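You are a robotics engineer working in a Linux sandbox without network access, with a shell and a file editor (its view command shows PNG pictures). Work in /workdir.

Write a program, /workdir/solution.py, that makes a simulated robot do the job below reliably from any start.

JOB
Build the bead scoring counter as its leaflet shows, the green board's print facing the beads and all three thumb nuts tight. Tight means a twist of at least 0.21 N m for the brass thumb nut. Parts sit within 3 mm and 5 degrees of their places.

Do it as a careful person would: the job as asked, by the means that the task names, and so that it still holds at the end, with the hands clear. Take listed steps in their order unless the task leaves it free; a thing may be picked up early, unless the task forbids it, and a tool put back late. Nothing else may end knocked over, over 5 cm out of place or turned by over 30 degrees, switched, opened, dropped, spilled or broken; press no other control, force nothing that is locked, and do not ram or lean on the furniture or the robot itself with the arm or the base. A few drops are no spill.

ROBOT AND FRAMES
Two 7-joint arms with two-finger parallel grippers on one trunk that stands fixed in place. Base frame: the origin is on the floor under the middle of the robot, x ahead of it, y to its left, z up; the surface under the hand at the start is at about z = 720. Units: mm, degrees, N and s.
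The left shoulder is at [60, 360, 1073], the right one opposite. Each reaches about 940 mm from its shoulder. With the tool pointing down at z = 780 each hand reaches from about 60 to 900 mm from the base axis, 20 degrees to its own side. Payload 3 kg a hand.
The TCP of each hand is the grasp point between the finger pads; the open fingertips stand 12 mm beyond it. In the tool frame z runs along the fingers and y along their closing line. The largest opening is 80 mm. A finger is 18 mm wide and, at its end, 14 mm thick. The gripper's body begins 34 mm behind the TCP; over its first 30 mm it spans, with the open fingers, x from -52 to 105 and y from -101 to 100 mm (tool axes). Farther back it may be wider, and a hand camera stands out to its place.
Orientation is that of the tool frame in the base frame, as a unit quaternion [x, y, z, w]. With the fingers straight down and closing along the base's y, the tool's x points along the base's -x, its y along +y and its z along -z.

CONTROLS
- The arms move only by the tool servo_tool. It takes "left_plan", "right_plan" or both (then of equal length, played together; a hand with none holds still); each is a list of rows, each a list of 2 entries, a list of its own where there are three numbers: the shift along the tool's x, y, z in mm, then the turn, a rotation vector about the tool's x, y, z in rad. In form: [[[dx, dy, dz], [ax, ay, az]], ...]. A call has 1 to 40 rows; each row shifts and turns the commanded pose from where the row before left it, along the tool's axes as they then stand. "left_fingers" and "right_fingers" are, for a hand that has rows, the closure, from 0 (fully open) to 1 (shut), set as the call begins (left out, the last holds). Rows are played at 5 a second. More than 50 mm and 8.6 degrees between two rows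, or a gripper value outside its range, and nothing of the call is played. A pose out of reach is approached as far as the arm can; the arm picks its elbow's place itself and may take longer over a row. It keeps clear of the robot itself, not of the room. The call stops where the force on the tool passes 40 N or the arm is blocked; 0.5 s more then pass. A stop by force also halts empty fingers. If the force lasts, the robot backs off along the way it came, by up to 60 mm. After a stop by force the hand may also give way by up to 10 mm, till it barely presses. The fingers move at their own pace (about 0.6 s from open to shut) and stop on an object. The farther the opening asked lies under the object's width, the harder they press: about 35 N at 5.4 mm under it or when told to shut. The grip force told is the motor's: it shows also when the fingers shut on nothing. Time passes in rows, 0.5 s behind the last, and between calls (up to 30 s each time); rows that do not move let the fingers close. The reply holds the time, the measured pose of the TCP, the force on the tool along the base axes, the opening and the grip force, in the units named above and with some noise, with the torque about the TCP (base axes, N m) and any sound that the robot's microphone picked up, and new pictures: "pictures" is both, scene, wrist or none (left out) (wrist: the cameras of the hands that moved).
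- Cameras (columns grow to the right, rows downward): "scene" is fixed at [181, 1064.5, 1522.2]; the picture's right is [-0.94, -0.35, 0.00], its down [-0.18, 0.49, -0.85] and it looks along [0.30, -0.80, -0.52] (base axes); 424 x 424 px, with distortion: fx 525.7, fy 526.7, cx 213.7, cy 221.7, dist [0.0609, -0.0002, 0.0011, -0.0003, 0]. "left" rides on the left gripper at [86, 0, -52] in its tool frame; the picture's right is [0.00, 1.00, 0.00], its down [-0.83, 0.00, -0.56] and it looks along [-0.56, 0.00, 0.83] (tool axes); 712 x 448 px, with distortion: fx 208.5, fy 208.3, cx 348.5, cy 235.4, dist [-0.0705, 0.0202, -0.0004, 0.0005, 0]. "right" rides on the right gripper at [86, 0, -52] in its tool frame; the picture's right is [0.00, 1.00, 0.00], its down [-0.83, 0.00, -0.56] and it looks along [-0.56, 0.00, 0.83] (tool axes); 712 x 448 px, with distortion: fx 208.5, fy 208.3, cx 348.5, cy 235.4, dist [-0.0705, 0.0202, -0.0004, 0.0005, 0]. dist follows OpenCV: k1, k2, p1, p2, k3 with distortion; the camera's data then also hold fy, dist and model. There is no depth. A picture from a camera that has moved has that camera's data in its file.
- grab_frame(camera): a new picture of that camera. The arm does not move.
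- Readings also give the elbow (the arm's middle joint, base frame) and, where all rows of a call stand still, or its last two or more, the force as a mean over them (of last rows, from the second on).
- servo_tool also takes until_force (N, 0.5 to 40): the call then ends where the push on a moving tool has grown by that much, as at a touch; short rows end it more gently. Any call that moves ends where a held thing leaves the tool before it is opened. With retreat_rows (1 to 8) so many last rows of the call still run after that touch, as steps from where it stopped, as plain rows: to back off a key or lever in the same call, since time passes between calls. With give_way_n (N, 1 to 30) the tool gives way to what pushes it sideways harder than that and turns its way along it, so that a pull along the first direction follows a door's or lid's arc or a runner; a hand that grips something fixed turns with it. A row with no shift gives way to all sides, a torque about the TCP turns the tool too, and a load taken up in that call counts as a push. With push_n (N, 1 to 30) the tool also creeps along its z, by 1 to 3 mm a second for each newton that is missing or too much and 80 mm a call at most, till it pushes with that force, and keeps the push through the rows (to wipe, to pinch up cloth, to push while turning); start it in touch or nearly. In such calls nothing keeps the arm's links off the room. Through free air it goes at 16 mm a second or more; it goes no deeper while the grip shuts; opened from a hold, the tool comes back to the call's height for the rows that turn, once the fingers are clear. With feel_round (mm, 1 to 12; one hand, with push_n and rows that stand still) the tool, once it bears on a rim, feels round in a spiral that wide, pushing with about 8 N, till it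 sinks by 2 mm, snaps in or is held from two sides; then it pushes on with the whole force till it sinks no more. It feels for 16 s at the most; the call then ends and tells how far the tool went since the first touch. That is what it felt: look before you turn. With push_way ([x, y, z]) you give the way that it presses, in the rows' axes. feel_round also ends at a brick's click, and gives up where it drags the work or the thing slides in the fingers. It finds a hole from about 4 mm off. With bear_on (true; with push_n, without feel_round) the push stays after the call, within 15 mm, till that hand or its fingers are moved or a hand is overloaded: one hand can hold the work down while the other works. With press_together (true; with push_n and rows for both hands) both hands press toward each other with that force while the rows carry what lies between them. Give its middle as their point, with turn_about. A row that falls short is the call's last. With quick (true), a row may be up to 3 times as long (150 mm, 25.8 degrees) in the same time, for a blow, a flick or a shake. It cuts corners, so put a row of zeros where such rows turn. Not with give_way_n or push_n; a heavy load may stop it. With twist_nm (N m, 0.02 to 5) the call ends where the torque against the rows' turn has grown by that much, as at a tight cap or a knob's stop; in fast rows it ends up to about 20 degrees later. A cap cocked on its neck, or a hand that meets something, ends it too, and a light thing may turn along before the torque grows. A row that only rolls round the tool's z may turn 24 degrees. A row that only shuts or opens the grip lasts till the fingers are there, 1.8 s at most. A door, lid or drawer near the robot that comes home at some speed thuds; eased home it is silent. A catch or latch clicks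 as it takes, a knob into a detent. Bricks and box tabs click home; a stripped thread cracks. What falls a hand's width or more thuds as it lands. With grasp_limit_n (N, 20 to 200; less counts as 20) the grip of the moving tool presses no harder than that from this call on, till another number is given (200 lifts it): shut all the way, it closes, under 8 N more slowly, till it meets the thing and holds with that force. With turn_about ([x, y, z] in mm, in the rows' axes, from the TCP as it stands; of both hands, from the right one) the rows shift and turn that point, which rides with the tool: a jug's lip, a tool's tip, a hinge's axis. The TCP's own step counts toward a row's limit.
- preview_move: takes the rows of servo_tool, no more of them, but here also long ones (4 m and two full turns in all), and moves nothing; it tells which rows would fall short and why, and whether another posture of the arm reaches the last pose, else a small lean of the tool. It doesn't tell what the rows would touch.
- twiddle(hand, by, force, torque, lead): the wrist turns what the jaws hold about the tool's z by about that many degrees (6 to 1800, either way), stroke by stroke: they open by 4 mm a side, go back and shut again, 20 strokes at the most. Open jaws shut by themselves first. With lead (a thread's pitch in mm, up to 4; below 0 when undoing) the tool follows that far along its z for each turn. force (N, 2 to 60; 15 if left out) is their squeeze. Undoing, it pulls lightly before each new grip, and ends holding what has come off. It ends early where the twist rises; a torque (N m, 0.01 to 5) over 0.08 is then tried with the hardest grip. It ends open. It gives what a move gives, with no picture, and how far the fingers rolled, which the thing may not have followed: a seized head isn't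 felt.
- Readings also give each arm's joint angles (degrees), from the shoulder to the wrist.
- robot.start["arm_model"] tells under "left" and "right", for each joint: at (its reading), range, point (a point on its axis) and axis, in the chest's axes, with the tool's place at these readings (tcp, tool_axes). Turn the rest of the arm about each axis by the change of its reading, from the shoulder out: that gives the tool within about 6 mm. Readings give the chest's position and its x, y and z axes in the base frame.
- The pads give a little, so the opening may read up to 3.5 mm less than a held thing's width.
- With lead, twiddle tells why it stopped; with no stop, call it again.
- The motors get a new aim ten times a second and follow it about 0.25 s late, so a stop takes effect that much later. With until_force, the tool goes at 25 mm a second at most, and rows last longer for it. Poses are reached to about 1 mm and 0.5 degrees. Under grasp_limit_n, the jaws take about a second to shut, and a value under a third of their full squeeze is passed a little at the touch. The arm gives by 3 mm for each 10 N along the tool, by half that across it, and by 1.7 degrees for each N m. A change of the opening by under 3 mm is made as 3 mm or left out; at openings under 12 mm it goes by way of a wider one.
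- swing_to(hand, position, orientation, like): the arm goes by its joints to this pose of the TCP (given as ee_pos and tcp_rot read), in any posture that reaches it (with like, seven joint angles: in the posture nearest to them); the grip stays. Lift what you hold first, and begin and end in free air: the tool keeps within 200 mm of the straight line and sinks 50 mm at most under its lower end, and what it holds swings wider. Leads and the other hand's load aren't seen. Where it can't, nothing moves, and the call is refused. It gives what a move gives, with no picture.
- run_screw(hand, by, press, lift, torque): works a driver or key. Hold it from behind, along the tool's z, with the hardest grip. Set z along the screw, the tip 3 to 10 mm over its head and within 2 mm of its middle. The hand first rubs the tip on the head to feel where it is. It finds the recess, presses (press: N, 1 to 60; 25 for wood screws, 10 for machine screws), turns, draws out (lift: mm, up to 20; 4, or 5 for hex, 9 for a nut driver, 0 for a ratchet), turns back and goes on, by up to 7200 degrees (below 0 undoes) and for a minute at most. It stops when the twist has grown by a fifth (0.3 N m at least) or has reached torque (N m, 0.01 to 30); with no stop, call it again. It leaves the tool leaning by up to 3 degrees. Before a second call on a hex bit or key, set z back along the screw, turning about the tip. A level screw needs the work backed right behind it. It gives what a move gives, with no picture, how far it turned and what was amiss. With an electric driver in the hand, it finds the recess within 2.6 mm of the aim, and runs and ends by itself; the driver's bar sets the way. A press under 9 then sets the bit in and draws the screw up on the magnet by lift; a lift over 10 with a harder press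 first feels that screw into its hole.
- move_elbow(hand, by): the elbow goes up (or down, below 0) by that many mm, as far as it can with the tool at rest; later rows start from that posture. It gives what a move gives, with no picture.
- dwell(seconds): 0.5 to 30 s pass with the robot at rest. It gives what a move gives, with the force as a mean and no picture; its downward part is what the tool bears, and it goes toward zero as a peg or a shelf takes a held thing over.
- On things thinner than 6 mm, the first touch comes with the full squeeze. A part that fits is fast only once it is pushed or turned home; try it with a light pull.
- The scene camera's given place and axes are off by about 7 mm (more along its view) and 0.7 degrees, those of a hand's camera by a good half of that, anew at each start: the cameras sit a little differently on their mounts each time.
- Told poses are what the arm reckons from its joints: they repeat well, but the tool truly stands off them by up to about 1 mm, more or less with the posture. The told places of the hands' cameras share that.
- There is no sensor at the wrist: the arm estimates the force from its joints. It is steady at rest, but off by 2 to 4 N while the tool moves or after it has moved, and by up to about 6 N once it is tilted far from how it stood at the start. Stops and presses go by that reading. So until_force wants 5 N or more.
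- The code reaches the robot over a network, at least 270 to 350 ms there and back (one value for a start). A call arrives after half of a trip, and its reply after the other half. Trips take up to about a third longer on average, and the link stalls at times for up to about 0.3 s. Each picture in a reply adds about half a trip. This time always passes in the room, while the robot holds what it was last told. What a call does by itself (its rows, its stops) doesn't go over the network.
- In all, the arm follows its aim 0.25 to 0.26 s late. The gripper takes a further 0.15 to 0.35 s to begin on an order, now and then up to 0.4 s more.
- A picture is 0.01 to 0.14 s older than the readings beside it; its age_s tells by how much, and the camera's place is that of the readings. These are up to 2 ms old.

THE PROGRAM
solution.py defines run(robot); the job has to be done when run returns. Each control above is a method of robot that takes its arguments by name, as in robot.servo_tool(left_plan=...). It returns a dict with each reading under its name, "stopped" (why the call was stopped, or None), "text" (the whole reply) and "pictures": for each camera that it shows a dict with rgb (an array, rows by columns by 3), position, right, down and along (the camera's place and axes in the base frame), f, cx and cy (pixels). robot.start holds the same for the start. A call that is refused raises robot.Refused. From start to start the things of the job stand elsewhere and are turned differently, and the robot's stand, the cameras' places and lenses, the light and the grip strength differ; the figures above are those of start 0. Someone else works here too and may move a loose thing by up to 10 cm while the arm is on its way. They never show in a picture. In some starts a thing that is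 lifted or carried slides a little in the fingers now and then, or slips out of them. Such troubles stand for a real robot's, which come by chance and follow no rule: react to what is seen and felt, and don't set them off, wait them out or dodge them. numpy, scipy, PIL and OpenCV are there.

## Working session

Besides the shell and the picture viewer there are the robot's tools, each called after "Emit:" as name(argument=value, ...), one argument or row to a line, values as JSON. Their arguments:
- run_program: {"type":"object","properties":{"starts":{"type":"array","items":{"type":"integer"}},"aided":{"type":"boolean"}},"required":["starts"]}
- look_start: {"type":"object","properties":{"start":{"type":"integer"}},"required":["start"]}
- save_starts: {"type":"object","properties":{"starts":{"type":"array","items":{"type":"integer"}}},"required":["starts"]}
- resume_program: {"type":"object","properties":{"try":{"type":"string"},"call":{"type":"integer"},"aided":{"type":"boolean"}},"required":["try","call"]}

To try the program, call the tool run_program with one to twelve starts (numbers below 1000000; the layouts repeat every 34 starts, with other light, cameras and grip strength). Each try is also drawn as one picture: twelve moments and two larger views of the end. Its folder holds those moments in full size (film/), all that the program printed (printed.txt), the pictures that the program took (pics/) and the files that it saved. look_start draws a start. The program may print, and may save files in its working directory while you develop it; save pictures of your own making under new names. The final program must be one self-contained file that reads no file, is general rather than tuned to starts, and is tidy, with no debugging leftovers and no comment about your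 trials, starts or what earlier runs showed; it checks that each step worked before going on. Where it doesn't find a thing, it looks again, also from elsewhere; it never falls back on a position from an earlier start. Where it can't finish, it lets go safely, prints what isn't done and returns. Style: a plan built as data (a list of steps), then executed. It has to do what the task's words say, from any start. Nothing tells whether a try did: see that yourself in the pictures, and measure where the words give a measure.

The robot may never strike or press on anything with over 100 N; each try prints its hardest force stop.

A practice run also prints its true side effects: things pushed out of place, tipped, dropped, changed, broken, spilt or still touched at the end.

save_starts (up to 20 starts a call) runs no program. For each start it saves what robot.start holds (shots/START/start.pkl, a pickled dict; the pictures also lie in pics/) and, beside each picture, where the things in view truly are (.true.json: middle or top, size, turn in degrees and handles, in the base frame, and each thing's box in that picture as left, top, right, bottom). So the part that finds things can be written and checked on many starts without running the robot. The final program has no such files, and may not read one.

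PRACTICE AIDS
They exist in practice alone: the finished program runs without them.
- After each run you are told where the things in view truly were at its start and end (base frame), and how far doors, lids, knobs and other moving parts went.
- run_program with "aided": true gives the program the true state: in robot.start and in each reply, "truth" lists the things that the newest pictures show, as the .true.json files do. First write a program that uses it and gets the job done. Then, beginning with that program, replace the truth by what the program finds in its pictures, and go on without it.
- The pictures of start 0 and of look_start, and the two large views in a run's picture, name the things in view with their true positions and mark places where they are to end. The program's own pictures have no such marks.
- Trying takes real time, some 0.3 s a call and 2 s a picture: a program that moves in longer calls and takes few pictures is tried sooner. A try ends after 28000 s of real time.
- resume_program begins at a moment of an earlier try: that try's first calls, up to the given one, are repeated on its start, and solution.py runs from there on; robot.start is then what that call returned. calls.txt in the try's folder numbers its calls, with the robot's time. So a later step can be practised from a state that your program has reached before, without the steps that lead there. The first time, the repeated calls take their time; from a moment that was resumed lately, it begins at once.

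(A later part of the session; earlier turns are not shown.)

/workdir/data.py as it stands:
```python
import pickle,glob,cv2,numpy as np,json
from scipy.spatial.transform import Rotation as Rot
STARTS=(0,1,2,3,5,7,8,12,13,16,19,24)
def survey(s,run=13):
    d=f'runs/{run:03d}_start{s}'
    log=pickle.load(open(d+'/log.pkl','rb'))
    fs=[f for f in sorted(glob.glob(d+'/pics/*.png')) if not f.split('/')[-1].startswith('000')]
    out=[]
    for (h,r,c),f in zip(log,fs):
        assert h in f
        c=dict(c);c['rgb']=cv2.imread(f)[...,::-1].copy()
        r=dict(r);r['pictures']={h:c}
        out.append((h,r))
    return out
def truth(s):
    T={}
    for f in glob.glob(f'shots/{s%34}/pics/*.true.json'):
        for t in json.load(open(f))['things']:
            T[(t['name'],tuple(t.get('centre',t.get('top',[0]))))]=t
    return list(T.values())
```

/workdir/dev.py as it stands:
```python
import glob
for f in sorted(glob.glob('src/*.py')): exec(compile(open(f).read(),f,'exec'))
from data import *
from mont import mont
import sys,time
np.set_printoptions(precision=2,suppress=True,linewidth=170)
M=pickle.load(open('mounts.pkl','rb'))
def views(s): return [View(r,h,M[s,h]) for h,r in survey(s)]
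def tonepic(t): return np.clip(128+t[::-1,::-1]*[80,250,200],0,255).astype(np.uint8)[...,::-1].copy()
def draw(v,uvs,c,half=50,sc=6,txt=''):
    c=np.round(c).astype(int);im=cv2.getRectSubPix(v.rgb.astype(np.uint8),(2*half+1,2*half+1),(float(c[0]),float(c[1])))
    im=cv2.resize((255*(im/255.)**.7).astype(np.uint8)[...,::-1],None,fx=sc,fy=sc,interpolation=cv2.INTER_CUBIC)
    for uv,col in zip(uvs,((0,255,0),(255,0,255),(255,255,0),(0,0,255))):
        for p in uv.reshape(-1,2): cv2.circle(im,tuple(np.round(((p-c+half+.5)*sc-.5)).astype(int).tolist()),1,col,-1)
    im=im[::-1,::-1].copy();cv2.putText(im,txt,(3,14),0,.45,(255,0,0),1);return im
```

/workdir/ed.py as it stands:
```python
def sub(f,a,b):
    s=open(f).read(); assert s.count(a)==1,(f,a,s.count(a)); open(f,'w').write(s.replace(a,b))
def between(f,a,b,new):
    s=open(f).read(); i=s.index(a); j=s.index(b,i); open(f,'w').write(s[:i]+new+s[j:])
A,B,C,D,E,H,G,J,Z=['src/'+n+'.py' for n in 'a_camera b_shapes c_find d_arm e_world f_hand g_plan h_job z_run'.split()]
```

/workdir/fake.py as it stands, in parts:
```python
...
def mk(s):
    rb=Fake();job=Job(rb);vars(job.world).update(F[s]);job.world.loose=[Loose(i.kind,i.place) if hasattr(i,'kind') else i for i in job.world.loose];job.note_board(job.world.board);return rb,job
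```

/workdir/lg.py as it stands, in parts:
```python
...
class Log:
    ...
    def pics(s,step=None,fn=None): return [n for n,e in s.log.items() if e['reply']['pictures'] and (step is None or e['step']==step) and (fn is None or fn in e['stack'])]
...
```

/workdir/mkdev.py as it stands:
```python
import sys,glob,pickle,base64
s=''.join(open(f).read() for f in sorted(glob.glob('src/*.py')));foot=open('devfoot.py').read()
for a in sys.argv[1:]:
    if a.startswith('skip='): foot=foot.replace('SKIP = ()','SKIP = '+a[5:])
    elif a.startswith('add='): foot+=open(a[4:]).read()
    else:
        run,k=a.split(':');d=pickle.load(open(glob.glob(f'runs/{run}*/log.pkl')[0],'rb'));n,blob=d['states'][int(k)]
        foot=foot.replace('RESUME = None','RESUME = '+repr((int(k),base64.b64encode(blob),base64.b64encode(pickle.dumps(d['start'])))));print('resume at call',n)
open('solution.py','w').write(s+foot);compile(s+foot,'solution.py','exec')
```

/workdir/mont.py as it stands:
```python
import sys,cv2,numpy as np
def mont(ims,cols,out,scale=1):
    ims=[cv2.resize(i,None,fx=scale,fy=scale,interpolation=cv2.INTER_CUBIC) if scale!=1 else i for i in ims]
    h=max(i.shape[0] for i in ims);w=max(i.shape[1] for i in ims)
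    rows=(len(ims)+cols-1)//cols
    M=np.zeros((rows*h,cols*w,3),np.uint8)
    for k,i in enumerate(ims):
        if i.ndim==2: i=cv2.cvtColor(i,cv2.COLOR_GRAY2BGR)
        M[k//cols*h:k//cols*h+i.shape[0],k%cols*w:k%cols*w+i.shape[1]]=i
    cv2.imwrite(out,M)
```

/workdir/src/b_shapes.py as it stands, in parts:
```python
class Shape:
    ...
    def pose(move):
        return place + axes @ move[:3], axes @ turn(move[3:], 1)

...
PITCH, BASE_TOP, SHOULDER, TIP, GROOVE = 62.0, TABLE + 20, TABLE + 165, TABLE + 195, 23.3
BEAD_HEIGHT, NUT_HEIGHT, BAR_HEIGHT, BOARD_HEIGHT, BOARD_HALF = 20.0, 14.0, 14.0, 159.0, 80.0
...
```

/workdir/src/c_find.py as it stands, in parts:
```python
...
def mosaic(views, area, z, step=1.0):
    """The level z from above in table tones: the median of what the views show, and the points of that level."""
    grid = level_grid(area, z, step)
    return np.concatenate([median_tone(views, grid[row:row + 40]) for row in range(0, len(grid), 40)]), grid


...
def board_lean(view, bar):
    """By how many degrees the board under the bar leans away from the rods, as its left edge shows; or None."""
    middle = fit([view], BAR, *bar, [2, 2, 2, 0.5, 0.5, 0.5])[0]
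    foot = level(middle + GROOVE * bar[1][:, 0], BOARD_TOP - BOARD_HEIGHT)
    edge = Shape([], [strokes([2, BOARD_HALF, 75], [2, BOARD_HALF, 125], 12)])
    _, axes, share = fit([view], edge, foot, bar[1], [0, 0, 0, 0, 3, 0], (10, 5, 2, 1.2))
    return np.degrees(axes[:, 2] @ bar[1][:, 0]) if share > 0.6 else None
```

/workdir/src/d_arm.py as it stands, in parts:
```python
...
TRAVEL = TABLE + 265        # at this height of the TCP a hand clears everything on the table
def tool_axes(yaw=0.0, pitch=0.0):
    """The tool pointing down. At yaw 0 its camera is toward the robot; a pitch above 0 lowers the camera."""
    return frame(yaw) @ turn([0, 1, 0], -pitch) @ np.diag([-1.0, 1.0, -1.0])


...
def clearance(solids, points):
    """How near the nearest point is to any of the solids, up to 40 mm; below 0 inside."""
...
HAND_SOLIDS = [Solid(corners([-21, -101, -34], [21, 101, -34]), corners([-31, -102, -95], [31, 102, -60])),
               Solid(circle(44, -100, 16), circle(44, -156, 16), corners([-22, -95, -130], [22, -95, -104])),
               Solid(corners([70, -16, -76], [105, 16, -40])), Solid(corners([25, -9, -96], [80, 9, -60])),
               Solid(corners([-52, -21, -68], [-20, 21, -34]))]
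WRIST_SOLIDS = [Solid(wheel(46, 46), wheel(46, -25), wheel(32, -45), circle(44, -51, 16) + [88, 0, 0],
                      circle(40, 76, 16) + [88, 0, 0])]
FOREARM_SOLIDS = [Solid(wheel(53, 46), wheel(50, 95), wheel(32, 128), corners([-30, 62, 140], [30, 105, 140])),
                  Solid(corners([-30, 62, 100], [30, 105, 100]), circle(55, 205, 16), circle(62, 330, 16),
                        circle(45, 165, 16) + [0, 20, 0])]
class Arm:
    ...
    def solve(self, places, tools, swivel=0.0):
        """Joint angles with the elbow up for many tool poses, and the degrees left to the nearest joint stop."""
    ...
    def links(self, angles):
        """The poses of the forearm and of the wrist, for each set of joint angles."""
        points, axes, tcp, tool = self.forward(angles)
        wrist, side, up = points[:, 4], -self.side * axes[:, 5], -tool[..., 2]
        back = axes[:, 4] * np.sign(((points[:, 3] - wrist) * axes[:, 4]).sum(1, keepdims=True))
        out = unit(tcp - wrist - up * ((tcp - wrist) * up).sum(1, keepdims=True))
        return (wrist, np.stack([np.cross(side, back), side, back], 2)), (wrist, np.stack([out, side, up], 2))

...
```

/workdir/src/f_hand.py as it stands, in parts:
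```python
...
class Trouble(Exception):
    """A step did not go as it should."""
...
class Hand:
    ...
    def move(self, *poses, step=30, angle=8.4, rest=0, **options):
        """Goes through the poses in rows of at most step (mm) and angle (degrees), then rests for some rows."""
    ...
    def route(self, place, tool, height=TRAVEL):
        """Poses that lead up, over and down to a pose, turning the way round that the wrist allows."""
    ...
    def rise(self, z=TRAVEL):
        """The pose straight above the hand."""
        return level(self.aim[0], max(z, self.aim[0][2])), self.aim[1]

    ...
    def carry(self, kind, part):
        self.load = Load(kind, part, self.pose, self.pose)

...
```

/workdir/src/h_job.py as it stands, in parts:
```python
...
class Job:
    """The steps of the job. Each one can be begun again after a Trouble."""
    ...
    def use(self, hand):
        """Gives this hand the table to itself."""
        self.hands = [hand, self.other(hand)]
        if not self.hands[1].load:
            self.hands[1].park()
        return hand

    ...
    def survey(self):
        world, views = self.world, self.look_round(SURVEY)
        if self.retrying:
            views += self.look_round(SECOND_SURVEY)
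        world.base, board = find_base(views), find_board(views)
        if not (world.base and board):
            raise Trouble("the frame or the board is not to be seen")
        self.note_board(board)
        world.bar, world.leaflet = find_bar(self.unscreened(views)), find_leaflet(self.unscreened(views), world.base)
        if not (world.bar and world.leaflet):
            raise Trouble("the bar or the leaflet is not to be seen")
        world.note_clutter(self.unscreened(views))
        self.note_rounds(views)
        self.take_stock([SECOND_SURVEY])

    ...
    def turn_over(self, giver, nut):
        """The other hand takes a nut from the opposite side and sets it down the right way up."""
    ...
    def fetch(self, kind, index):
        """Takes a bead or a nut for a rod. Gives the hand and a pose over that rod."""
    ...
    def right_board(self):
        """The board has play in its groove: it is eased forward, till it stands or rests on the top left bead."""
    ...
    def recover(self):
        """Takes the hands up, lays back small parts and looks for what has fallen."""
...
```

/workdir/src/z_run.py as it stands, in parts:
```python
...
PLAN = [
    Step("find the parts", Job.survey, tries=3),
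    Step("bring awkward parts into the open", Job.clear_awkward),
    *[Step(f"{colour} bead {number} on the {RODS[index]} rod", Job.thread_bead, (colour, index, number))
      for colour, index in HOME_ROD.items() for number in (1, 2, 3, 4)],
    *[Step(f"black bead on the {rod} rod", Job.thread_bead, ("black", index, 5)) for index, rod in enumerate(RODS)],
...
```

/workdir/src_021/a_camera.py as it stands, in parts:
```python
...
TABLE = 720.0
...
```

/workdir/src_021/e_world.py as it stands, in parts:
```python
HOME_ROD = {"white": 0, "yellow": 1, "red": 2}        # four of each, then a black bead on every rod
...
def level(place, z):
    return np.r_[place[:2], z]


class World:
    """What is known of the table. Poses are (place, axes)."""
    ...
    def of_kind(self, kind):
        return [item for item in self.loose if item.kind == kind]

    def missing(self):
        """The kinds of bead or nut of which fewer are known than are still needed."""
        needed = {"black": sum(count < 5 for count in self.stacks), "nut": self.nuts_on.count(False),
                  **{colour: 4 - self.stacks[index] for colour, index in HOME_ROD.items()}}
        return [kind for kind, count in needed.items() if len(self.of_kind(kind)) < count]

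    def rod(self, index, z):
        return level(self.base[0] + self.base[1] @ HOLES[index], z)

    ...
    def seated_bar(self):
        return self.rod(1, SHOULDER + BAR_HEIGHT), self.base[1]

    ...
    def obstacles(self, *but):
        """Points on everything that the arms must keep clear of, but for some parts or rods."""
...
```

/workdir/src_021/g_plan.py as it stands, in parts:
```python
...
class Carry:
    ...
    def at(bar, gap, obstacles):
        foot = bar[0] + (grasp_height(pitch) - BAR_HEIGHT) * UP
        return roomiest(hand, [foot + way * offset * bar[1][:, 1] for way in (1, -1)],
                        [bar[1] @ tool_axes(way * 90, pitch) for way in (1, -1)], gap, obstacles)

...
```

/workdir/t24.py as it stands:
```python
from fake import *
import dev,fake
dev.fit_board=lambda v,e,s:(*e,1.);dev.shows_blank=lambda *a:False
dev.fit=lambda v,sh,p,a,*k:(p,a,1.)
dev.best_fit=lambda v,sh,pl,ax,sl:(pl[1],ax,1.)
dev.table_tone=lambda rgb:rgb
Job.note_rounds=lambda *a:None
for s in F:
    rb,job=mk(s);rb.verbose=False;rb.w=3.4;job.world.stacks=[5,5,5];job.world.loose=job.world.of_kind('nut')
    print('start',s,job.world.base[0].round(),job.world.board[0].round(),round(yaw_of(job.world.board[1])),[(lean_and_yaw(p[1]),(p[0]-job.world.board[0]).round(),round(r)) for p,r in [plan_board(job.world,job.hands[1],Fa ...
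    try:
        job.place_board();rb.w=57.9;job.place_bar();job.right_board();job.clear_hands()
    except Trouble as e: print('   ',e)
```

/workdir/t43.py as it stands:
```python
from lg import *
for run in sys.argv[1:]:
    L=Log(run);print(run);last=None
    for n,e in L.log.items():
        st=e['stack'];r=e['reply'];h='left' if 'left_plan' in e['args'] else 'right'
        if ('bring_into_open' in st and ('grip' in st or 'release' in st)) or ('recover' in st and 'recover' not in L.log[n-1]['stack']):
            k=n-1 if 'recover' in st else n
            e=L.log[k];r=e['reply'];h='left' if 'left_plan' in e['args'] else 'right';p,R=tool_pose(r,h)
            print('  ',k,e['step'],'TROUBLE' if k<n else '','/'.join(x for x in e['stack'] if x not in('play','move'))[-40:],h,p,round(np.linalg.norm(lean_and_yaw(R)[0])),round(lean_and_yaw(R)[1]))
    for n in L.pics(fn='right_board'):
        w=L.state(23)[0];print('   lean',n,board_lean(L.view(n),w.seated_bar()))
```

```bash
cd /workdir && cat > /tmp/e.py <<'EOF'
import sys; sys.path.insert(0,'/workdir')
from ed import *
between(J,'    def right_board(self):','    def clear_hands','''    def right_board(self):
        """The board has play in its groove. A finger eases it forward, or else the bead that it leans on back."""
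        world, hand = self.world, self.use(max(self.hands, key=lambda hand: hand.arm.side))
        (back, left, _), tool = world.base[1].T, world.base[1] @ tool_axes(90, -85)
        edge = level(world.base[0] + GROOVE * back + (BOARD_HALF + 3) * left, SHOULDER - 23)
        bead, lookout = world.rod(0, BASE_TOP + 4.5 * BEAD_HEIGHT) + 6 * left, edge - 35 * back + 40 * left
        view, nudges = hand.view(*hand.route(lookout, tool), opening=70, step=30), {-1: 0, 1: 0}
        for allowed in np.linspace(1.5, 2.2, 8):       # one degree puts the board's middle 1.3 mm out
            lean = board_lean(view, world.seated_bar())
            if lean is None:
                raise Trouble("the edge of the board is not to be seen")
            if abs(lean) < allowed:
                return
            way, face = (-1, edge + 1.5 * back) if lean > 0 else (1, bead - 17.2 * back)
            nudges[way] += 1
            end = face + way * (hand.gap / 2 + 0.6 * nudges[way]) * back
            start = end - way * 14 * back
            hand.move((start + 45 * left, tool), step=15)
            hand.move((start, tool), step=5, until_force=8)
            hand.move((end, tool), step=0.8, rest=1)
            hand.move((start, tool), step=2)
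            view = hand.view((start + 45 * left, tool), (lookout, tool), step=10)
        raise Trouble("the board leans")

''')
EOF
python /tmp/e.py; timeout 500 python t24.py 2>&1 | cut -c1-170 | grep -v "^start" | head; cat > t46.py <<'EOF'
from fake import *
import dev,itertools
dev.table_tone=lambda rgb:rgb
seq=itertools.cycle([3,-2,-2,0.]);dev.board_lean=lambda *a:next(seq)
Job.note_rounds=lambda *a:None
worst=[]
for s in list(F)[:12]:
    rb,job=mk(s);rb.verbose=False;w=job.world;w.stacks=[5,5,5];w.board_in=w.bar_on=True;nuts=w.of_kind('nut');w.loose=[]
    h=job.hands[0];ob=w.obstacles();orig=h.move;rs=[]
    def mv(*poses,**k):
        for p,R in poses[-1:]:
            a,sp=h.arm.solve(p[None],R[None]);f,wr=h.arm.links(a);loc=(ob-p)@R
            rs.append((round(sp[0]),round(clearance(HAND_SOLIDS,loc)),round(clearance(WRIST_SOLIDS,(ob-wr[0][0])@wr[1][0])),round(clearance(FOREARM_SOLIDS,(ob-f[0][0])@f[1][0]))))
        return orig(*poses,**k)
    h.move=mv;job.right_board();print(s,np.min(rs,0));h.move=orig
    if s in list(F)[:2]:
        g=job.hands[s%2];job.use(g);g.move(*g.route(np.array([500,0,734.]),tool_axes(40)));g.carry('nut',g.pose);rb.verbose=True;job.turn_over(g,nuts[0])
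EOF
python t46.py
```

```text
0 [48  7 40 40]
19 turn_over l 24 [ 450.   13. 1050.] [-90.   0.   0.] 0 [ 22.  -0.   0. 145. 109.  77. -57.] [29.]
20 turn_over r 17 [ 450.  -70. 1050.] [90.  0.  0.] -90 [ 14.  -3.   0. 149. 101.  82.  34.] [25.]
21 turn_over r 14 [ 450.    0. 1050.] [90.  0.  0.] -90 [ 24.   0.   0. 144. 110.  76.  33.] [30.]
22 grip r 2 [ 450.    0. 1050.] [90.  0.  0.] -90 [ 24.   0.   0. 144. 110.  76.  33.] [30.]
23 release l 2 [ 450.   13. 1050.] [-90.   0.   0.] 0 [ 22.  -0.   0. 145. 109.  77. -57.] [29.]
24 turn_over l 6 [ 450.   90. 1050.] [-90.   0.   0.] 0 [ 10.  -4.   0. 149.  99.  84. -56.] [25.]
25 park l 13 [ 380.  520. 1020.] [0. 0. 0.] 0 [-27. -30.  -0. 157.   0.  54. -27.] [17.]
26 set_down r 17 [ 480. -100.  985.] [0. 0. 0.] 0 [ 32.  -3.   0. 135.   0.  47.  32.] [39.]
27 set_down r 12 [ 480. -100.  759.] [0. 0. 0.] 0 [ 32.  28.   0. 136.   0.  16.  32.] [38.]
28 set_down r 13 [ 480. -100.  733.] [0. 0. 0.] 0 [ 32.  32.   0. 135.   0.  13.  32.] [39.]
29 release r 2 [ 480. -100.  733.] [0. 0. 0.] 0 [ 32.  32.   0. 135.   0.  13.  32.] [39.]
30 view r 11 [ 480. -100.  985.] [0. 0. 0.] 0 [ 32.  -3.   0. 135.   0.  47.  32.] [39.]
1 [49  7 40 40]
20 turn_over r 24 [ 450.  -13. 1050.] [90.  0.  0.] 0 [118. -76. -83. 146.  66.  10. -53.] [-1.]
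21 turn_over l 17 [ 450.   70. 1050.] [-90.   0.   0.] 90 [ 14.  -3.   0. 149. 101.  82.  34.] [25.]
22 turn_over l 14 [ 450.   -0. 1050.] [-90.   0.   0.] 90 [ 24.   0.   0. 144. 110.  76.  33.] [30.]
23 grip l 2 [ 450.   -0. 1050.] [-90.   0.   0.] 90 [ 24.   0.   0. 144. 110.  76.  33.] [30.]
24 release r 2 [ 450.  -13. 1050.] [90.  0.  0.] 0 [118. -76. -83. 146.  66.  10. -53.] [-1.]
25 turn_over r 6 [ 450.  -90. 1050.] [90.  0.  0.] 0 [ 19.  -4.  -6. 149.  98.  84. -56.] [-1.]
26 park r 13 [ 380. -520. 1020.] [0. 0. 0.] 0 [-27. -30.  -0. 157.  -0.  54. -27.] [17.]
27 set_down l 17 [480. 100. 985.] [0. 0. 0.] 0 [ 32.  -3.   0. 135.   0.  47.  32.] [39.]
28 set_down l 12 [480. 100. 759.] [0. 0. 0.] 0 [ 32.  28.   0. 136.   0.  16.  32.] [38.]
29 set_down l 13 [480. 100. 733.] [0. 0. 0.] 0 [ 32.  32.   0. 135.   0.  13.  32.] [39.]
30 release l 2 [480. 100. 733.] [0. 0. 0.] 0 [ 32.  32.   0. 135.   0.  13.  32.] [39.]
31 view l 11 [480. 100. 985.] [0. 0. 0.] 0 [ 32.  -3.   0. 135.   0.  47.  32.] [39.]
2 [52  7 40 40]
3 [51  7 40 40]
5 [51  7 40 40]
7 [41  7 40 40]
8 [53  7 40 40]
12 [53  7 40 40]
13 [53  7 40 40]
16 [40  7 40 40]
19 [43  7 40 40]
24 [47  7 40 40]
```

```bash
cd /workdir && cat > add3.py <<'EOF'

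def _exp(job):
    w=job.world; rng=np.random.default_rng(int(abs(w.bar[0][1])*1000))
    for k in range(8):
        kind='nut' if k%2==0 and w.of_kind('nut') else ['white','yellow','red','black'][rng.integers(4)]
        need=len(w.of_kind(kind)); World.missing=lambda s:[kind] if len(s.of_kind(kind))<need else []
        index=HOME_ROD.get(kind,int(rng.integers(3)))
        for _ in range(4):
            try:
                hand,hover=job.fetch(kind,index); break
            except Trouble as t: print('   ',job.robot.n,kind,t); job.recover()
        else: continue
        before=list(w.loose)
        route=hand.route(level(hover[0],TRAVEL),hover[1]); phase=rng.random()
        if phase<.3: hand.move(hand.rise(rng.uniform(820,940))); hand.load=None; hand.move(hand.rise(),opening=50,step=20)
        elif phase<.8 and len(route)>3:
            cut=int(rng.integers(1,len(route)-2)); hand.move(*route[:cut],step=40); hand.load=None; hand.move(*route[cut:],opening=50,step=40)
        else:
            hand.move(*route,step=40); hand.move((hover[0]+np.r_[rng.normal(0,3,2),0],hover[1]),step=20); hand.load=None; hand.move(rest=2,opening=50)
        n=job.robot.n; at=hand.pose[0]
        job.recover()
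        print(n,kind,'phase %.1f'%phase,at.round(),'->',[(i.kind,i.place[:2].round().tolist()) for i in w.loose if i not in before],'LOST' if w.missing() else '')
    World.missing=lambda s:[]
PLAN[2].action=_exp;PLAN[2].arguments=();PLAN[2].tries=1
EOF
python mkdev.py "skip=(1,)+tuple(range(3,24))" add=add3.py
```

```text
(no output)
```

Emit:
run_program(
  starts=[44,36,35,37,39,40,42,46],
)

```text
start 44: the program ran to its end; ended at 975 s after 318 calls; force stops 0; side effects: sc nut was dropped, not set down; sc nut was dropped, not set down; sc nut was dropped, not set down; picture: runs/025_start44/film.png
truly, at the start (base frame, mm): white score bead middle [503.0, 97.0, 730.0], turned 117.0 degrees; white score bead middle [434.0, 140.0, 730.0], turned -122.0 degrees; white score bead middle [723.0, 226.0, 730.0], turned -82.0 degrees; white score bead middle [659.0, 190.0, 730.0], turned 16.0 degrees; black score bead middle [763.0, 128.0, 730.0], turned 131.0 degrees; yellow score bead middle [449.0, -113.0, 730.0], turned -51.0 degrees; yellow score bead middle [432.0, -274.0, 730.0], turned -49.0 degrees; yellow score bead middle [681.0, 37.0, 730.0], turned 10.0 degrees; yellow score bead middle [578.0, 230.0, 730.0], turned -90.0 degrees; black score bead middle [350.0, 182.0, 730.0], turned -171.0 degrees; red score bead middle [744.0, 20.0, 730.0], turned -118.0 degrees; red score bead middle [645.0, 116.0, 730.0], turned 167.0 degrees; red score bead middle [684.0, -46.0, 730.0], turned -47.0 degrees; red score bead middle [822.0, 218.0, 730.0], turned -16.0 degrees; black score bead middle [506.0, -38.0, 730.0], turned 115.0 degrees; green back board middle [750.0, -274.0, 803.0], turned -100.0 degrees
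truly, at the end (base frame, mm): white score bead middle [503.0, 97.0, 730.0], turned 117.0 degrees; white score bead middle [531.0, -78.0, 730.0], turned 91.0 degrees; white score bead middle [723.0, 226.0, 730.0], turned -82.0 degrees; white score bead middle [659.0, 190.0, 730.0], turned 16.0 degrees; black score bead middle [561.0, 186.0, 730.0], turned 156.0 degrees; yellow score bead middle [449.0, -113.0, 730.0], turned -51.0 degrees; yellow score bead middle [433.0, -274.0, 730.0], turned -49.0 degrees; yellow score bead middle [681.0, 37.0, 730.0], turned 10.0 degrees; yellow score bead middle [486.0, 228.0, 730.0], turned -89.0 degrees; black score bead middle [350.0, 182.0, 730.0], turned -171.0 degrees; red score bead middle [744.0, 20.0, 730.0], turned -118.0 degrees; red score bead middle [645.0, 116.0, 730.0], turned 167.0 degrees; red score bead middle [684.0, -46.0, 730.0], turned -47.0 degrees; red score bead middle [822.0, 218.0, 730.0], turned -16.0 degrees; black score bead middle [425.0, 78.0, 730.0], turned 44.0 degrees; green back board middle [750.0, -274.0, 803.0], turned -100.0 degrees
23 nut phase 0.5 [602. -39. 986.] -> [('nut', [599.0, -203.0])] 
    50 yellow it is not there
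81 yellow phase 0.2 [ 433. -274.  985.] -> [('yellow', [434.0, -274.0])] 
112 nut phase 0.6 [601.  25. 985.] -> [('nut', [532.0, -120.0])] 
143 white phase 0.8 [600.  24. 985.] -> [('white', [531.0, -79.0])] 
    184 nut the nut lay upside down
199 nut phase 0.6 [601.  25. 986.] -> [('nut', [566.0, -212.0])] 
230 black phase 0.4 [600. -38. 985.] -> [('black', [425.0, 78.0])] 
261 nut phase 0.1 [ 479. -178.  985.] -> [('nut', [478.0, -179.0])] 
293 black phase 0.8 [597.  30. 940.] -> [('black', [561.0, 185.0])] 
The counter is built.
calls 318 t 975.2 heard [(23, 'thud'), (81, 'thud'), (112, 'thud'), (143, 'thud'), (199, 'thud'), (230, 'thud'), (261, 'thud'), (293, 'thud')]

start 36: the program ran to its end; ended at 926 s after 309 calls; force stops 0; side effects: none; picture: runs/025_start36/film.png
truly, at the start (base frame, mm): white score bead middle [631.0, 133.0, 730.0], turned -102.0 degrees; white score bead middle [522.0, 158.0, 730.0], turned 115.0 degrees; white score bead middle [745.0, -106.0, 730.0], turned 150.0 degrees; white score bead middle [773.0, 85.0, 730.0], turned -83.0 degrees; black score bead middle [419.0, 19.0, 730.0], turned -61.0 degrees; yellow score bead middle [681.0, -82.0, 730.0], turned -157.0 degrees; yellow score bead middle [358.0, -237.0, 730.0], turned 126.0 degrees; yellow score bead middle [365.0, 211.0, 730.0], turned 85.0 degrees; yellow score bead middle [674.0, 70.0, 730.0], turned 2.0 degrees; black score bead middle [461.0, -160.0, 730.0], turned -124.0 degrees; red score bead middle [512.0, 17.0, 730.0], turned 160.0 degrees; red score bead middle [752.0, 182.0, 730.0], turned -133.0 degrees; red score bead middle [483.0, -224.0, 730.0], turned 141.0 degrees; red score bead middle [745.0, 24.0, 730.0],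 turned 21.0 degrees; black score bead middle [377.0, 94.0, 730.0], turned -129.0 degrees; green back board middle [759.0, -280.0, 803.0], turned -94.0 degrees
truly, at the end (base frame, mm): white score bead middle [631.0, 133.0, 730.0], turned -102.0 degrees; white score bead middle [522.0, 158.0, 730.0], turned 115.0 degrees; white score bead middle [745.0, -106.0, 730.0], turned 150.0 degrees; white score bead middle [773.0, 84.0, 730.0], turned -83.0 degrees; black score bead middle [419.0, 19.0, 730.0], turned -61.0 degrees; yellow score bead middle [681.0, -82.0, 730.0], turned -157.0 degrees; yellow score bead middle [358.0, -237.0, 730.0], turned 126.0 degrees; yellow score bead middle [388.0, 185.0, 730.0], turned 84.0 degrees; yellow score bead middle [674.0, 70.0, 730.0], turned 2.0 degrees; black score bead middle [461.0, -160.0, 730.0], turned -124.0 degrees; red score bead middle [512.0, 17.0, 730.0], turned 160.0 degrees; red score bead middle [752.0, 182.0, 730.0], turned -133.0 degrees; red score bead middle [424.0, -436.0, 737.0], turned -4.0 degrees; red score bead middle [745.0, 24.0, 730.0], turned 21.0 degrees; black score bead middle [377.0, 94.0, 730.0], turned -129.0 degrees; green back board middle [759.0, -280.0, 803.0], turned -94.0 degrees
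22 nut phase 0.4 [ 600. -100.  984.] -> [('nut', [515.0, -255.0])] 
52 yellow phase 0.8 [599. -38. 986.] -> [('yellow', [389.0, 184.0])] 
    83 nut the fingers shut to 0.0 mm
    93 nut things have been moved
109 nut phase 0.2 [ 523. -154.  984.] -> [('nut', [524.0, -154.0])] 
140 white phase 0.0 [774.  84. 985.] -> [('white', [773.0, 83.0])] 
170 nut phase 0.5 [599.  24. 984.] -> [] LOST
212 red phase 0.3 [ 600. -100.  985.] -> [] LOST
253 nut phase 0.3 [600. -38. 985.] -> [('nut', [293.0, 15.0])] 
284 yellow phase 0.0 [389. 184. 985.] -> [('yellow', [388.0, 186.0])] 
The counter is built.
calls 309 t 926.3 heard [(22, 'thud'), (52, 'thud'), (109, 'thud'), (140, 'thud'), (170, 'thud'), (212, 'thud'), (253, 'thud'), (284, 'thud')]

start 35: the program ran to its end; ended at 841 s after 270 calls; force stops 0; side effects: sc nut was dropped, not set down; sc nut was dropped, not set down; sc nut was dropped, not set down; picture: runs/025_start35/film.png
truly, at the start (base frame, mm): white score bead middle [764.0, -166.0, 730.0], turned -102.0 degrees; white score bead middle [592.0, 54.0, 730.0], turned -70.0 degrees; white score bead middle [656.0, 124.0, 730.0], turned 88.0 degrees; white score bead middle [796.0, 160.0, 730.0], turned 40.0 degrees; black score bead middle [516.0, -139.0, 730.0], turned -153.0 degrees; yellow score bead middle [701.0, -163.0, 730.0], turned 48.0 degrees; yellow score bead middle [462.0, -383.0, 730.0], turned -43.0 degrees; yellow score bead middle [527.0, 29.0, 730.0], turned 168.0 degrees; yellow score bead middle [687.0, -67.0, 730.0], turned -34.0 degrees; black score bead middle [457.0, -21.0, 730.0], turned -35.0 degrees; red score bead middle [684.0, 1.0, 730.0], turned 82.0 degrees; red score bead middle [380.0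, 161.0, 730.0], turned -76.0 degrees; red score bead middle [539.0, -356.0, 730.0], turned 3.0 degrees; red score bead middle [338.0, -15.0, 730.0], turned 88.0 degrees; black score bead middle [764.0, -34.0, 730.0], turned -148.0 degrees; green back board middle [769.0, -367.0, 803.0], turned -79.0 degrees
truly, at the end (base frame, mm): 
24 nut phase 0.9 [ 605. -142.  939.] -> [('nut', [680.0, -176.0])] 
54 red phase 0.7 [ 599. -201.  984.] -> [('red', [464.0, -102.0])] 
84 nut phase 0.3 [ 394. -278.  985.] -> [('nut', [396.0, -276.0])] 
114 red phase 0.0 [380. 161. 985.] -> [('red', [379.0, 161.0])] 
144 nut phase 0.6 [ 600. -138.  985.] -> [('nut', [518.0, -40.0])] 
175 yellow phase 0.9 [ 600. -144.  939.] -> [] LOST
215 nut phase 0.1 [518. -39. 984.] -> [('nut', [518.0, -40.0])] 
246 red phase 0.1 [ 539. -356.  984.] -> [('red', [540.0, -355.0])] 
The counter is built.
calls 270 t 840.5 heard [(24, 'thud'), (54, 'thud'), (84, 'thud'), (114, 'thud'), (144, 'thud'), (175, 'thud'), (215, 'thud'), (246, 'thud')]

start 37: the program ran to its end; ended at 454 s after 154 calls; force stops 0; side effects: none; picture: runs/025_start37/film.png
truly, at the start (base frame, mm): white score bead middle [617.0, 92.0, 730.0], turned 2.0 degrees; white score bead middle [465.0, -179.0, 730.0], turned 6.0 degrees; white score bead middle [683.0, -117.0, 730.0], turned 36.0 degrees; white score bead middle [358.0, -100.0, 730.0], turned -118.0 degrees; black score bead middle [700.0, -37.0, 730.0], turned -128.0 degrees; yellow score bead middle [766.0, -89.0, 730.0], turned -173.0 degrees; yellow score bead middle [333.0, -194.0, 730.0], turned 92.0 degrees; yellow score bead middle [337.0, 135.0, 730.0], turned -126.0 degrees; yellow score bead middle [689.0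, 224.0, 730.0], turned 85.0 degrees; black score bead middle [616.0, 160.0, 730.0], turned 178.0 degrees; red score bead middle [799.0, 145.0, 730.0], turned -98.0 degrees; red score bead middle [359.0, 56.0, 730.0], turned -65.0 degrees; red score bead middle [415.0, -289.0, 730.0], turned 175.0 degrees; red score bead middle [703.0, 55.0, 730.0], turned -104.0 degrees; black score bead middle [427.0, 6.0, 730.0], turned -48.0 degrees; green back board middle [772.0, -312.0, 803.0], turned -80.0 degrees
truly, at the end (base frame, mm): white score bead middle [617.0, 92.0, 730.0], turned 2.0 degrees; white score bead middle [465.0, -179.0, 730.0], turned 6.0 degrees; white score bead middle [683.0, -117.0, 730.0], turned 36.0 degrees; white score bead middle [358.0, -100.0, 730.0], turned -118.0 degrees; black score bead middle [700.0, -37.0, 730.0], turned -128.0 degrees; yellow score bead middle [766.0, -89.0, 730.0], turned -173.0 degrees; yellow score bead middle [333.0, -194.0, 730.0], turned 92.0 degrees; yellow score bead middle [337.0, 135.0, 730.0], turned -126.0 degrees; yellow score bead middle [689.0, 224.0, 730.0], turned 85.0 degrees; black score bead middle [616.0, 160.0, 730.0], turned 178.0 degrees; red score bead middle [799.0, 145.0, 730.0], turned -98.0 degrees; red score bead middle [491.0, -351.0, 730.0], turned -82.0 degrees; red score bead middle [415.0, -289.0, 730.0], turned 175.0 degrees; red score bead middle [703.0, 55.0, 730.0], turned -104.0 degrees; black score bead middle [426.0, 8.0, 730.0], turned -48.0 degrees; green back board middle [772.0, -312.0, 803.0], turned -80.0 degrees
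23 nut phase 0.2 [ 513. -285.  985.] -> [('nut', [514.0, -285.0])] 
54 red phase 0.9 [ 596. -151.  939.] -> [('red', [492.0, -351.0])] 
84 nut phase 0.6 [600. -86. 985.] -> [('nut', [514.0, -104.0])] 
115 black phase 0.0 [428.   6. 985.] -> [('black', [426.0, 8.0])] 
white bead 1 on the left rod: it has slipped out of the fingers
Not done: white bead 1 on the left rod; white bead 2 on the left rod; white bead 3 on the left rod; white bead 4 on the left rod; yellow bead 1 on the middle rod; yellow bead 2 on the middle rod; yellow bead 3 on the middle rod; yellow bead 4 on the middle rod; red bead 1 on the right rod; red bead 2 on the right rod; red bead 3 on the right rod; red bead 4 on the right rod; black bead on the left rod; black bead on the middle rod; black bead on the right rod; bring awkward nuts into the open; board in the groove; bar on the rods; nut tight on the left rod; nut tight on the middle rod; nut tight on the right rod; board upright; hands clear
calls 154 t 454.1 heard [(23, 'thud'), (54, 'thud'), (84, 'thud'), (115, 'thud')]

start 39: the program ran to its end; ended at 830 s after 269 calls; force stops 0; side effects: sc nut was dropped, not set down; sc nut was dropped, not set down; picture: runs/025_start39/film.png
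truly, at the start (base frame, mm): white score bead middle [743.0, -80.0, 730.0], turned 146.0 degrees; white score bead middle [455.0, 233.0, 730.0], turned 174.0 degrees; white score bead middle [776.0, 131.0, 730.0], turned 19.0 degrees; white score bead middle [679.0, 72.0, 730.0], turned 96.0 degrees; black score bead middle [471.0, 29.0, 730.0], turned -114.0 degrees; yellow score bead middle [506.0, -155.0, 730.0], turned 1.0 degrees; yellow score bead middle [459.0, -233.0, 730.0], turned 45.0 degrees; yellow score bead middle [680.0, 156.0, 730.0], turned 15.0 degrees; yellow score bead middle [679.0, 9.0, 730.0], turned 52.0 degrees; black score bead middle [406.0, -21.0, 730.0], turned 37.0 degrees; red score bead middle [796.0, 226.0, 730.0], turned 14.0 degrees; red score bead middle [590.0, 97.0, 730.0], turned -50.0 degrees; red score bead middle [421.0, -336.0, 730.0], turned 70.0 degrees; red score bead middle [785.0, -215.0, 730.0], turned 125.0 degrees; black score bead middle [572.0, 228.0, 730.0], turned 119.0 degrees; green back board middle [707.0, -327.0, 803.0], turned -91.0 degrees
truly, at the end (base frame, mm): white score bead middle [747.0, -78.0, 730.0], turned 147.0 degrees; white score bead middle [455.0, 233.0, 730.0], turned 174.0 degrees; white score bead middle [776.0, 131.0, 730.0], turned 19.0 degrees; white score bead middle [679.0, 72.0, 730.0], turned 96.0 degrees; black score bead middle [470.0, 29.0, 730.0], turned -113.0 degrees; yellow score bead middle [342.0, -146.0, 730.0], turned -12.0 degrees; yellow score bead middle [459.0, -233.0, 730.0], turned 45.0 degrees; yellow score bead middle [680.0, 156.0, 730.0], turned 15.0 degrees; yellow score bead middle [679.0, 9.0, 730.0], turned 52.0 degrees; black score bead middle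 [552.0, 90.0, 730.0], turned 80.0 degrees; red score bead middle [797.0, 226.0, 730.0], turned 14.0 degrees; red score bead middle [652.0, 47.0, 730.0], turned 117.0 degrees; red score bead middle [668.0, -98.0, 730.0], turned 19.0 degrees; red score bead middle [785.0, -215.0, 730.0], turned 125.0 degrees; black score bead middle [572.0, 228.0, 730.0], turned 119.0 degrees; green back board middle [707.0, -327.0, 803.0], turned -91.0 degrees
23 nut phase 0.7 [600. -88. 984.] -> [('nut', [486.0, -172.0]), ('yellow', [342.0, -146.0])] 
53 red phase 0.5 [ 600. -150.  985.] -> [('red', [652.0, 47.0])] 
83 nut phase 0.3 [509. -78. 985.] -> [('nut', [510.0, -77.0])] 
114 black phase 0.4 [599. -89. 985.] -> [('black', [552.0, 89.0])] 
144 nut phase 0.7 [600. -26. 985.] -> [('nut', [327.0, -49.0])] 
174 red phase 0.2 [796. 226. 984.] -> [('red', [797.0, 226.0])] 
205 nut phase 1.0 [ 596. -151.  939.] -> [] LOST
245 red phase 0.7 [ 600. -150.  985.] -> [('red', [668.0, -98.0])] 
The counter is built.
calls 269 t 829.6 heard [(23, 'thud'), (53, 'thud'), (83, 'thud'), (114, 'thud'), (144, 'thud, thud'), (174, 'thud'), (205, 'thud'), (245, 'thud')]

start 40: the program ran to its end; ended at 1128 s after 355 calls; force stops 0; side effects: sc nut was dropped, not set down; sc nut was dropped, not set down; picture: runs/025_start40/film.png
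truly, at the start (base frame, mm): white score bead middle [589.0, 195.0, 730.0], turned 112.0 degrees; white score bead middle [376.0, -20.0, 730.0], turned 27.0 degrees; white score bead middle [686.0, 28.0, 730.0], turned -86.0 degrees; white score bead middle [529.0, 63.0, 730.0], turned 156.0 degrees; black score bead middle [657.0, 154.0, 730.0], turned -80.0 degrees; yellow score bead middle [515.0, -336.0, 730.0], turned 132.0 degrees; yellow score bead middle [527.0, -269.0, 730.0], turned -117.0 degrees; yellow score bead middle [668.0, -32.0, 730.0], turned 88.0 degrees; yellow score bead middle [709.0, 214.0, 730.0], turned 70.0 degrees; black score bead middle [451.0, -56.0, 730.0], turned -142.0 degrees; red score bead middle [782.0, 92.0, 730.0], turned -39.0 degrees; red score bead middle [415.0, 173.0, 730.0], turned 78.0 degrees; red score bead middle [535.0, -195.0, 730.0], turned 24.0 degrees; red score bead middle [760.0, 16.0, 730.0], turned -169.0 degrees; black score bead middle [517.0, 151.0, 730.0], turned -108.0 degrees; green back board middle [730.0, -270.0, 803.0], turned -83.0 degrees
truly, at the end (base frame, mm): white score bead middle [589.0, 195.0, 730.0], turned 112.0 degrees; white score bead middle [376.0, -20.0, 730.0], turned 27.0 degrees; white score bead middle [695.0, 44.0, 730.0], turned -93.0 degrees; white score bead middle [529.0, 63.0, 730.0], turned 156.0 degrees; black score bead middle [666.0, 50.0, 736.0], turned -109.0 degrees; yellow score bead middle [515.0, -336.0, 730.0], turned 132.0 degrees; yellow score bead middle [526.0, -285.0, 730.0], turned -147.0 degrees; yellow score bead middle [677.0, -41.0, 730.0], turned 79.0 degrees; yellow score bead middle [709.0, 214.0, 730.0], turned 70.0 degrees; black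 score bead middle [451.0, -56.0, 730.0], turned -142.0 degrees; red score bead middle [782.0, 92.0, 730.0], turned -39.0 degrees; red score bead middle [445.0, 126.0, 730.0], turned 77.0 degrees; red score bead middle [604.0, -173.0, 730.0], turned 123.0 degrees; red score bead middle [760.0, 16.0, 730.0], turned -169.0 degrees; black score bead middle [517.0, 151.0, 730.0], turned -108.0 degrees; green back board middle [730.0, -270.0, 803.0], turned -83.0 degrees
22 nut phase 0.4 [ 600. -100.  985.] -> [('yellow', [526.0, -286.0]), ('red', [604.0, -175.0])] LOST
61 red phase 0.1 [415. 171. 985.] -> [('red', [415.0, 172.0]), ('nut', [599.0, -273.0])] 
93 nut phase 1.0 [598.  23. 939.] -> [('nut', [437.0, 3.0])] 
124 red phase 0.5 [ 598. -101.  984.] -> [('red', [430.0, 149.0])] 
    165 nut the nut lay upside down
    190 nut the nut lay upside down
206 nut phase 0.8 [608. -34. 939.] -> [] LOST
247 black phase 0.6 [ 601. -101.  985.] -> [] LOST
289 nut phase 1.0 [ 597. -107.  939.] -> [] LOST
330 red phase 0.5 [ 600. -101.  985.] -> [('red', [446.0, 125.0])] 
The counter is built.
calls 355 t 1128.1 heard [(22, 'thud'), (61, 'thud'), (93, 'thud'), (124, 'thud'), (206, 'thud'), (247, 'thud'), (289, 'thud'), (330, 'thud')]

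start 42: the program ran to its end; ended at 950 s after 310 calls; force stops 0; side effects: tr leg tipped; tr leg was pushed out of place; sc nut was dropped, not set down; sc nut was dropped, not set down; picture: runs/025_start42/film.png
truly, at the start (base frame, mm): white score bead middle [742.0, 296.0, 730.0], turned -12.0 degrees; white score bead middle [589.0, 179.0, 730.0], turned 170.0 degrees; white score bead middle [774.0, 207.0, 730.0], turned -106.0 degrees; white score bead middle [677.0, 207.0, 730.0], turned 21.0 degrees; black score bead middle [679.0, 117.0, 730.0], turned 69.0 degrees; yellow score bead middle [497.0, 77.0, 730.0], turned -87.0 degrees; yellow score bead middle [298.0, -164.0, 730.0], turned 24.0 degrees; yellow score bead middle [517.0, 8.0, 730.0], turned 137.0 degrees; yellow score bead middle [834.0, 289.0, 730.0], turned 106.0 degrees; black score bead middle [470.0, 186.0, 730.0], turned -156.0 degrees; red score bead middle [403.0, 309.0, 730.0], turned -86.0 degrees; red score bead middle [605.0, 294.0, 730.0], turned 44.0 degrees; red score bead middle [766.0, 132.0, 730.0], turned -110.0 degrees; red score bead middle [587.0, -130.0, 730.0], turned 58.0 degrees; black score bead middle [678.0, 300.0, 730.0], turned 50.0 degrees; green back board middle [738.0, -217.0, 803.0], turned -81.0 degrees
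truly, at the end (base frame, mm): white score bead middle [742.0, 296.0, 730.0], turned -12.0 degrees; white score bead middle [589.0, 177.0, 730.0], turned 170.0 degrees; white score bead middle [774.0, 207.0, 730.0], turned -106.0 degrees; white score bead middle [601.0, 74.0, 750.0], turned 34.0 degrees; black score bead middle [679.0, 117.0, 730.0], turned 69.0 degrees; yellow score bead middle [497.0, 77.0, 730.0], turned -87.0 degrees; yellow score bead middle [298.0, -164.0, 730.0], turned 24.0 degrees; yellow score bead middle [517.0, 8.0, 730.0], turned 137.0 degrees; yellow score bead middle [834.0, 289.0, 730.0], turned 106.0 degrees; black score bead middle [479.0, 171.0, 730.0], turned -155.0 degrees; red score bead middle [402.0, 308.0, 730.0], turned -86.0 degrees; red score bead middle [605.0, 294.0, 730.0], turned 44.0 degrees; red score bead middle [766.0, 132.0, 730.0], turned -110.0 degrees; red score bead middle [503.0, -143.0, 730.0], turned 90.0 degrees; black score bead middle [678.0, 300.0, 730.0], turned 50.0 degrees; green back board middle [738.0, -217.0, 803.0], turned -81.0 degrees
22 nut phase 0.5 [599. -51. 985.] -> [('red', [503.0, -143.0]), ('nut', [546.0, -136.0])] 
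53 white phase 0.9 [598.  72. 940.] -> [] LOST
94 nut phase 0.2 [ 537. -199.  984.] -> [('nut', [539.0, -200.0])] 
125 black phase 0.5 [600.  12. 986.] -> [('black', [479.0, 171.0])] 
    166 nut the nut lay upside down
181 nut phase 0.3 [600.  12. 986.] -> [] LOST
222 white phase 0.2 [591. 179. 985.] -> [('white', [589.0, 176.0])] 
254 nut phase 0.5 [601.  72. 985.] -> [('nut', [523.0, -93.0])] 
284 red phase 0.1 [402. 308. 984.] -> [('red', [402.0, 308.0])] 
The counter is built.
calls 310 t 949.9 heard [(22, 'thud'), (53, 'thud'), (94, 'thud'), (125, 'thud'), (181, 'thud'), (222, 'thud'), (254, 'thud'), (284, 'thud')]

start 46: the program ran to its end; ended at 1151 s after 364 calls; force stops 0; side effects: sc nut was dropped, not set down; sc nut was dropped, not set down; picture: runs/025_start46/film.png
truly, at the start (base frame, mm): white score bead middle [521.0, -42.0, 730.0], turned 149.0 degrees; white score bead middle [386.0, 7.0, 730.0], turned -116.0 degrees; white score bead middle [600.0, 208.0, 730.0], turned 22.0 degrees; white score bead middle [756.0, 147.0, 730.0], turned -21.0 degrees; black score bead middle [700.0, -33.0, 730.0], turned 158.0 degrees; yellow score bead middle [511.0, 31.0, 730.0], turned 35.0 degrees; yellow score bead middle [535.0, -235.0, 730.0], turned -40.0 degrees; yellow score bead middle [532.0, 175.0, 730.0], turned -79.0 degrees; yellow score bead middle [677.0, 177.0, 730.0], turned 75.0 degrees; black score bead middle [504.0, 242.0, 730.0], turned -24.0 degrees; red score bead middle [367.0, 98.0, 730.0], turned -4.0 degrees; red score bead middle [594.0, 322.0, 730.0], turned -98.0 degrees; red score bead middle [682.0, 103.0, 730.0], turned -51.0 degrees; red score bead middle [431.0, 131.0, 730.0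], turned 176.0 degrees; black score bead middle [762.0, -5.0, 730.0], turned -23.0 degrees; green back board middle [784.0, -140.0, 803.0], turned -87.0 degrees
truly, at the end (base frame, mm): white score bead middle [521.0, -42.0, 730.0], turned 149.0 degrees; white score bead middle [386.0, 7.0, 730.0], turned -116.0 degrees; white score bead middle [600.0, 208.0, 730.0], turned 22.0 degrees; white score bead middle [782.0, 161.0, 730.0], turned -2.0 degrees; black score bead middle [700.0, -33.0, 730.0], turned 158.0 degrees; yellow score bead middle [511.0, 31.0, 730.0], turned 35.0 degrees; yellow score bead middle [577.0, -72.0, 757.0], turned -79.0 degrees; yellow score bead middle [532.0, 175.0, 730.0], turned -79.0 degrees; yellow score bead middle [677.0, 177.0, 730.0], turned 75.0 degrees; black score bead middle [504.0, 242.0, 730.0], turned -24.0 degrees; red score bead middle [600.0, -50.0, 750.0], turned -11.0 degrees; red score bead middle [596.0, 158.0, 730.0], turned -98.0 degrees; red score bead middle [798.0, 117.0, 730.0], turned 150.0 degrees; red score bead middle [601.0, -50.0, 770.0], turned 175.0 degrees; black score bead middle [762.0, -5.0, 730.0], turned -23.0 degrees; green back board middle [784.0, -140.0, 803.0], turned -87.0 degrees
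    19 nut it is not there
50 nut phase 0.3 [599.  74. 985.] -> [] LOST
92 red phase 0.8 [602. -49. 939.] -> [] LOST
135 nut phase 0.1 [ 594. -138.  985.] -> [('nut', [594.0, -137.0])] 
167 red phase 0.9 [600. -50. 940.] -> [] LOST
208 nut phase 0.4 [599. -50. 985.] -> [('nut', [597.0, -129.0])] 
239 red phase 0.5 [600. -50. 987.] -> [('red', [596.0, 157.0])] 
    281 nut the nut lay upside down
297 nut phase 0.8 [597.  81. 939.] -> [('white', [781.0, 160.0]), ('red', [797.0, 117.0]), ('nut', [731.0, 121.0])] 
328 yellow phase 0.5 [600.  11. 984.] -> [] LOST
The counter is built.
calls 364 t 1150.9 heard [(50, 'thud'), (92, 'thud'), (135, 'thud'), (167, 'thud'), (208, 'thud'), (239, 'thud'), (297, 'thud'), (328, 'thud')]
```

```bash
cd /workdir; cat > t47.py <<'EOF'
from lg import *
ims=[]
for s,n in ((36,170),(36,212),(35,175),(39,205),(40,22),(40,206),(40,289),(42,181),(46,50)):
    L=Log(f'025_start{s}');ns=[k for k in L.pics(fn='take_stock') if n<k<n+45][:22]
    vs=[L.view(k) for k in ns]
    for v in vs: v.tone=v.rgb
    t=mosaic(vs,(230,900,-560,380),TABLE+14,2.0)[0]
    im=np.clip(t,0,255).astype(np.uint8)[::-1,::-1,::-1].copy();cv2.putText(im,f'{s}:{n}',(3,14),0,.5,(255,0,0),1)
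    ims.append(im)
mont(ims,3,'v/a.png',1)
EOF
python t47.py
```

```text
(no output)
```

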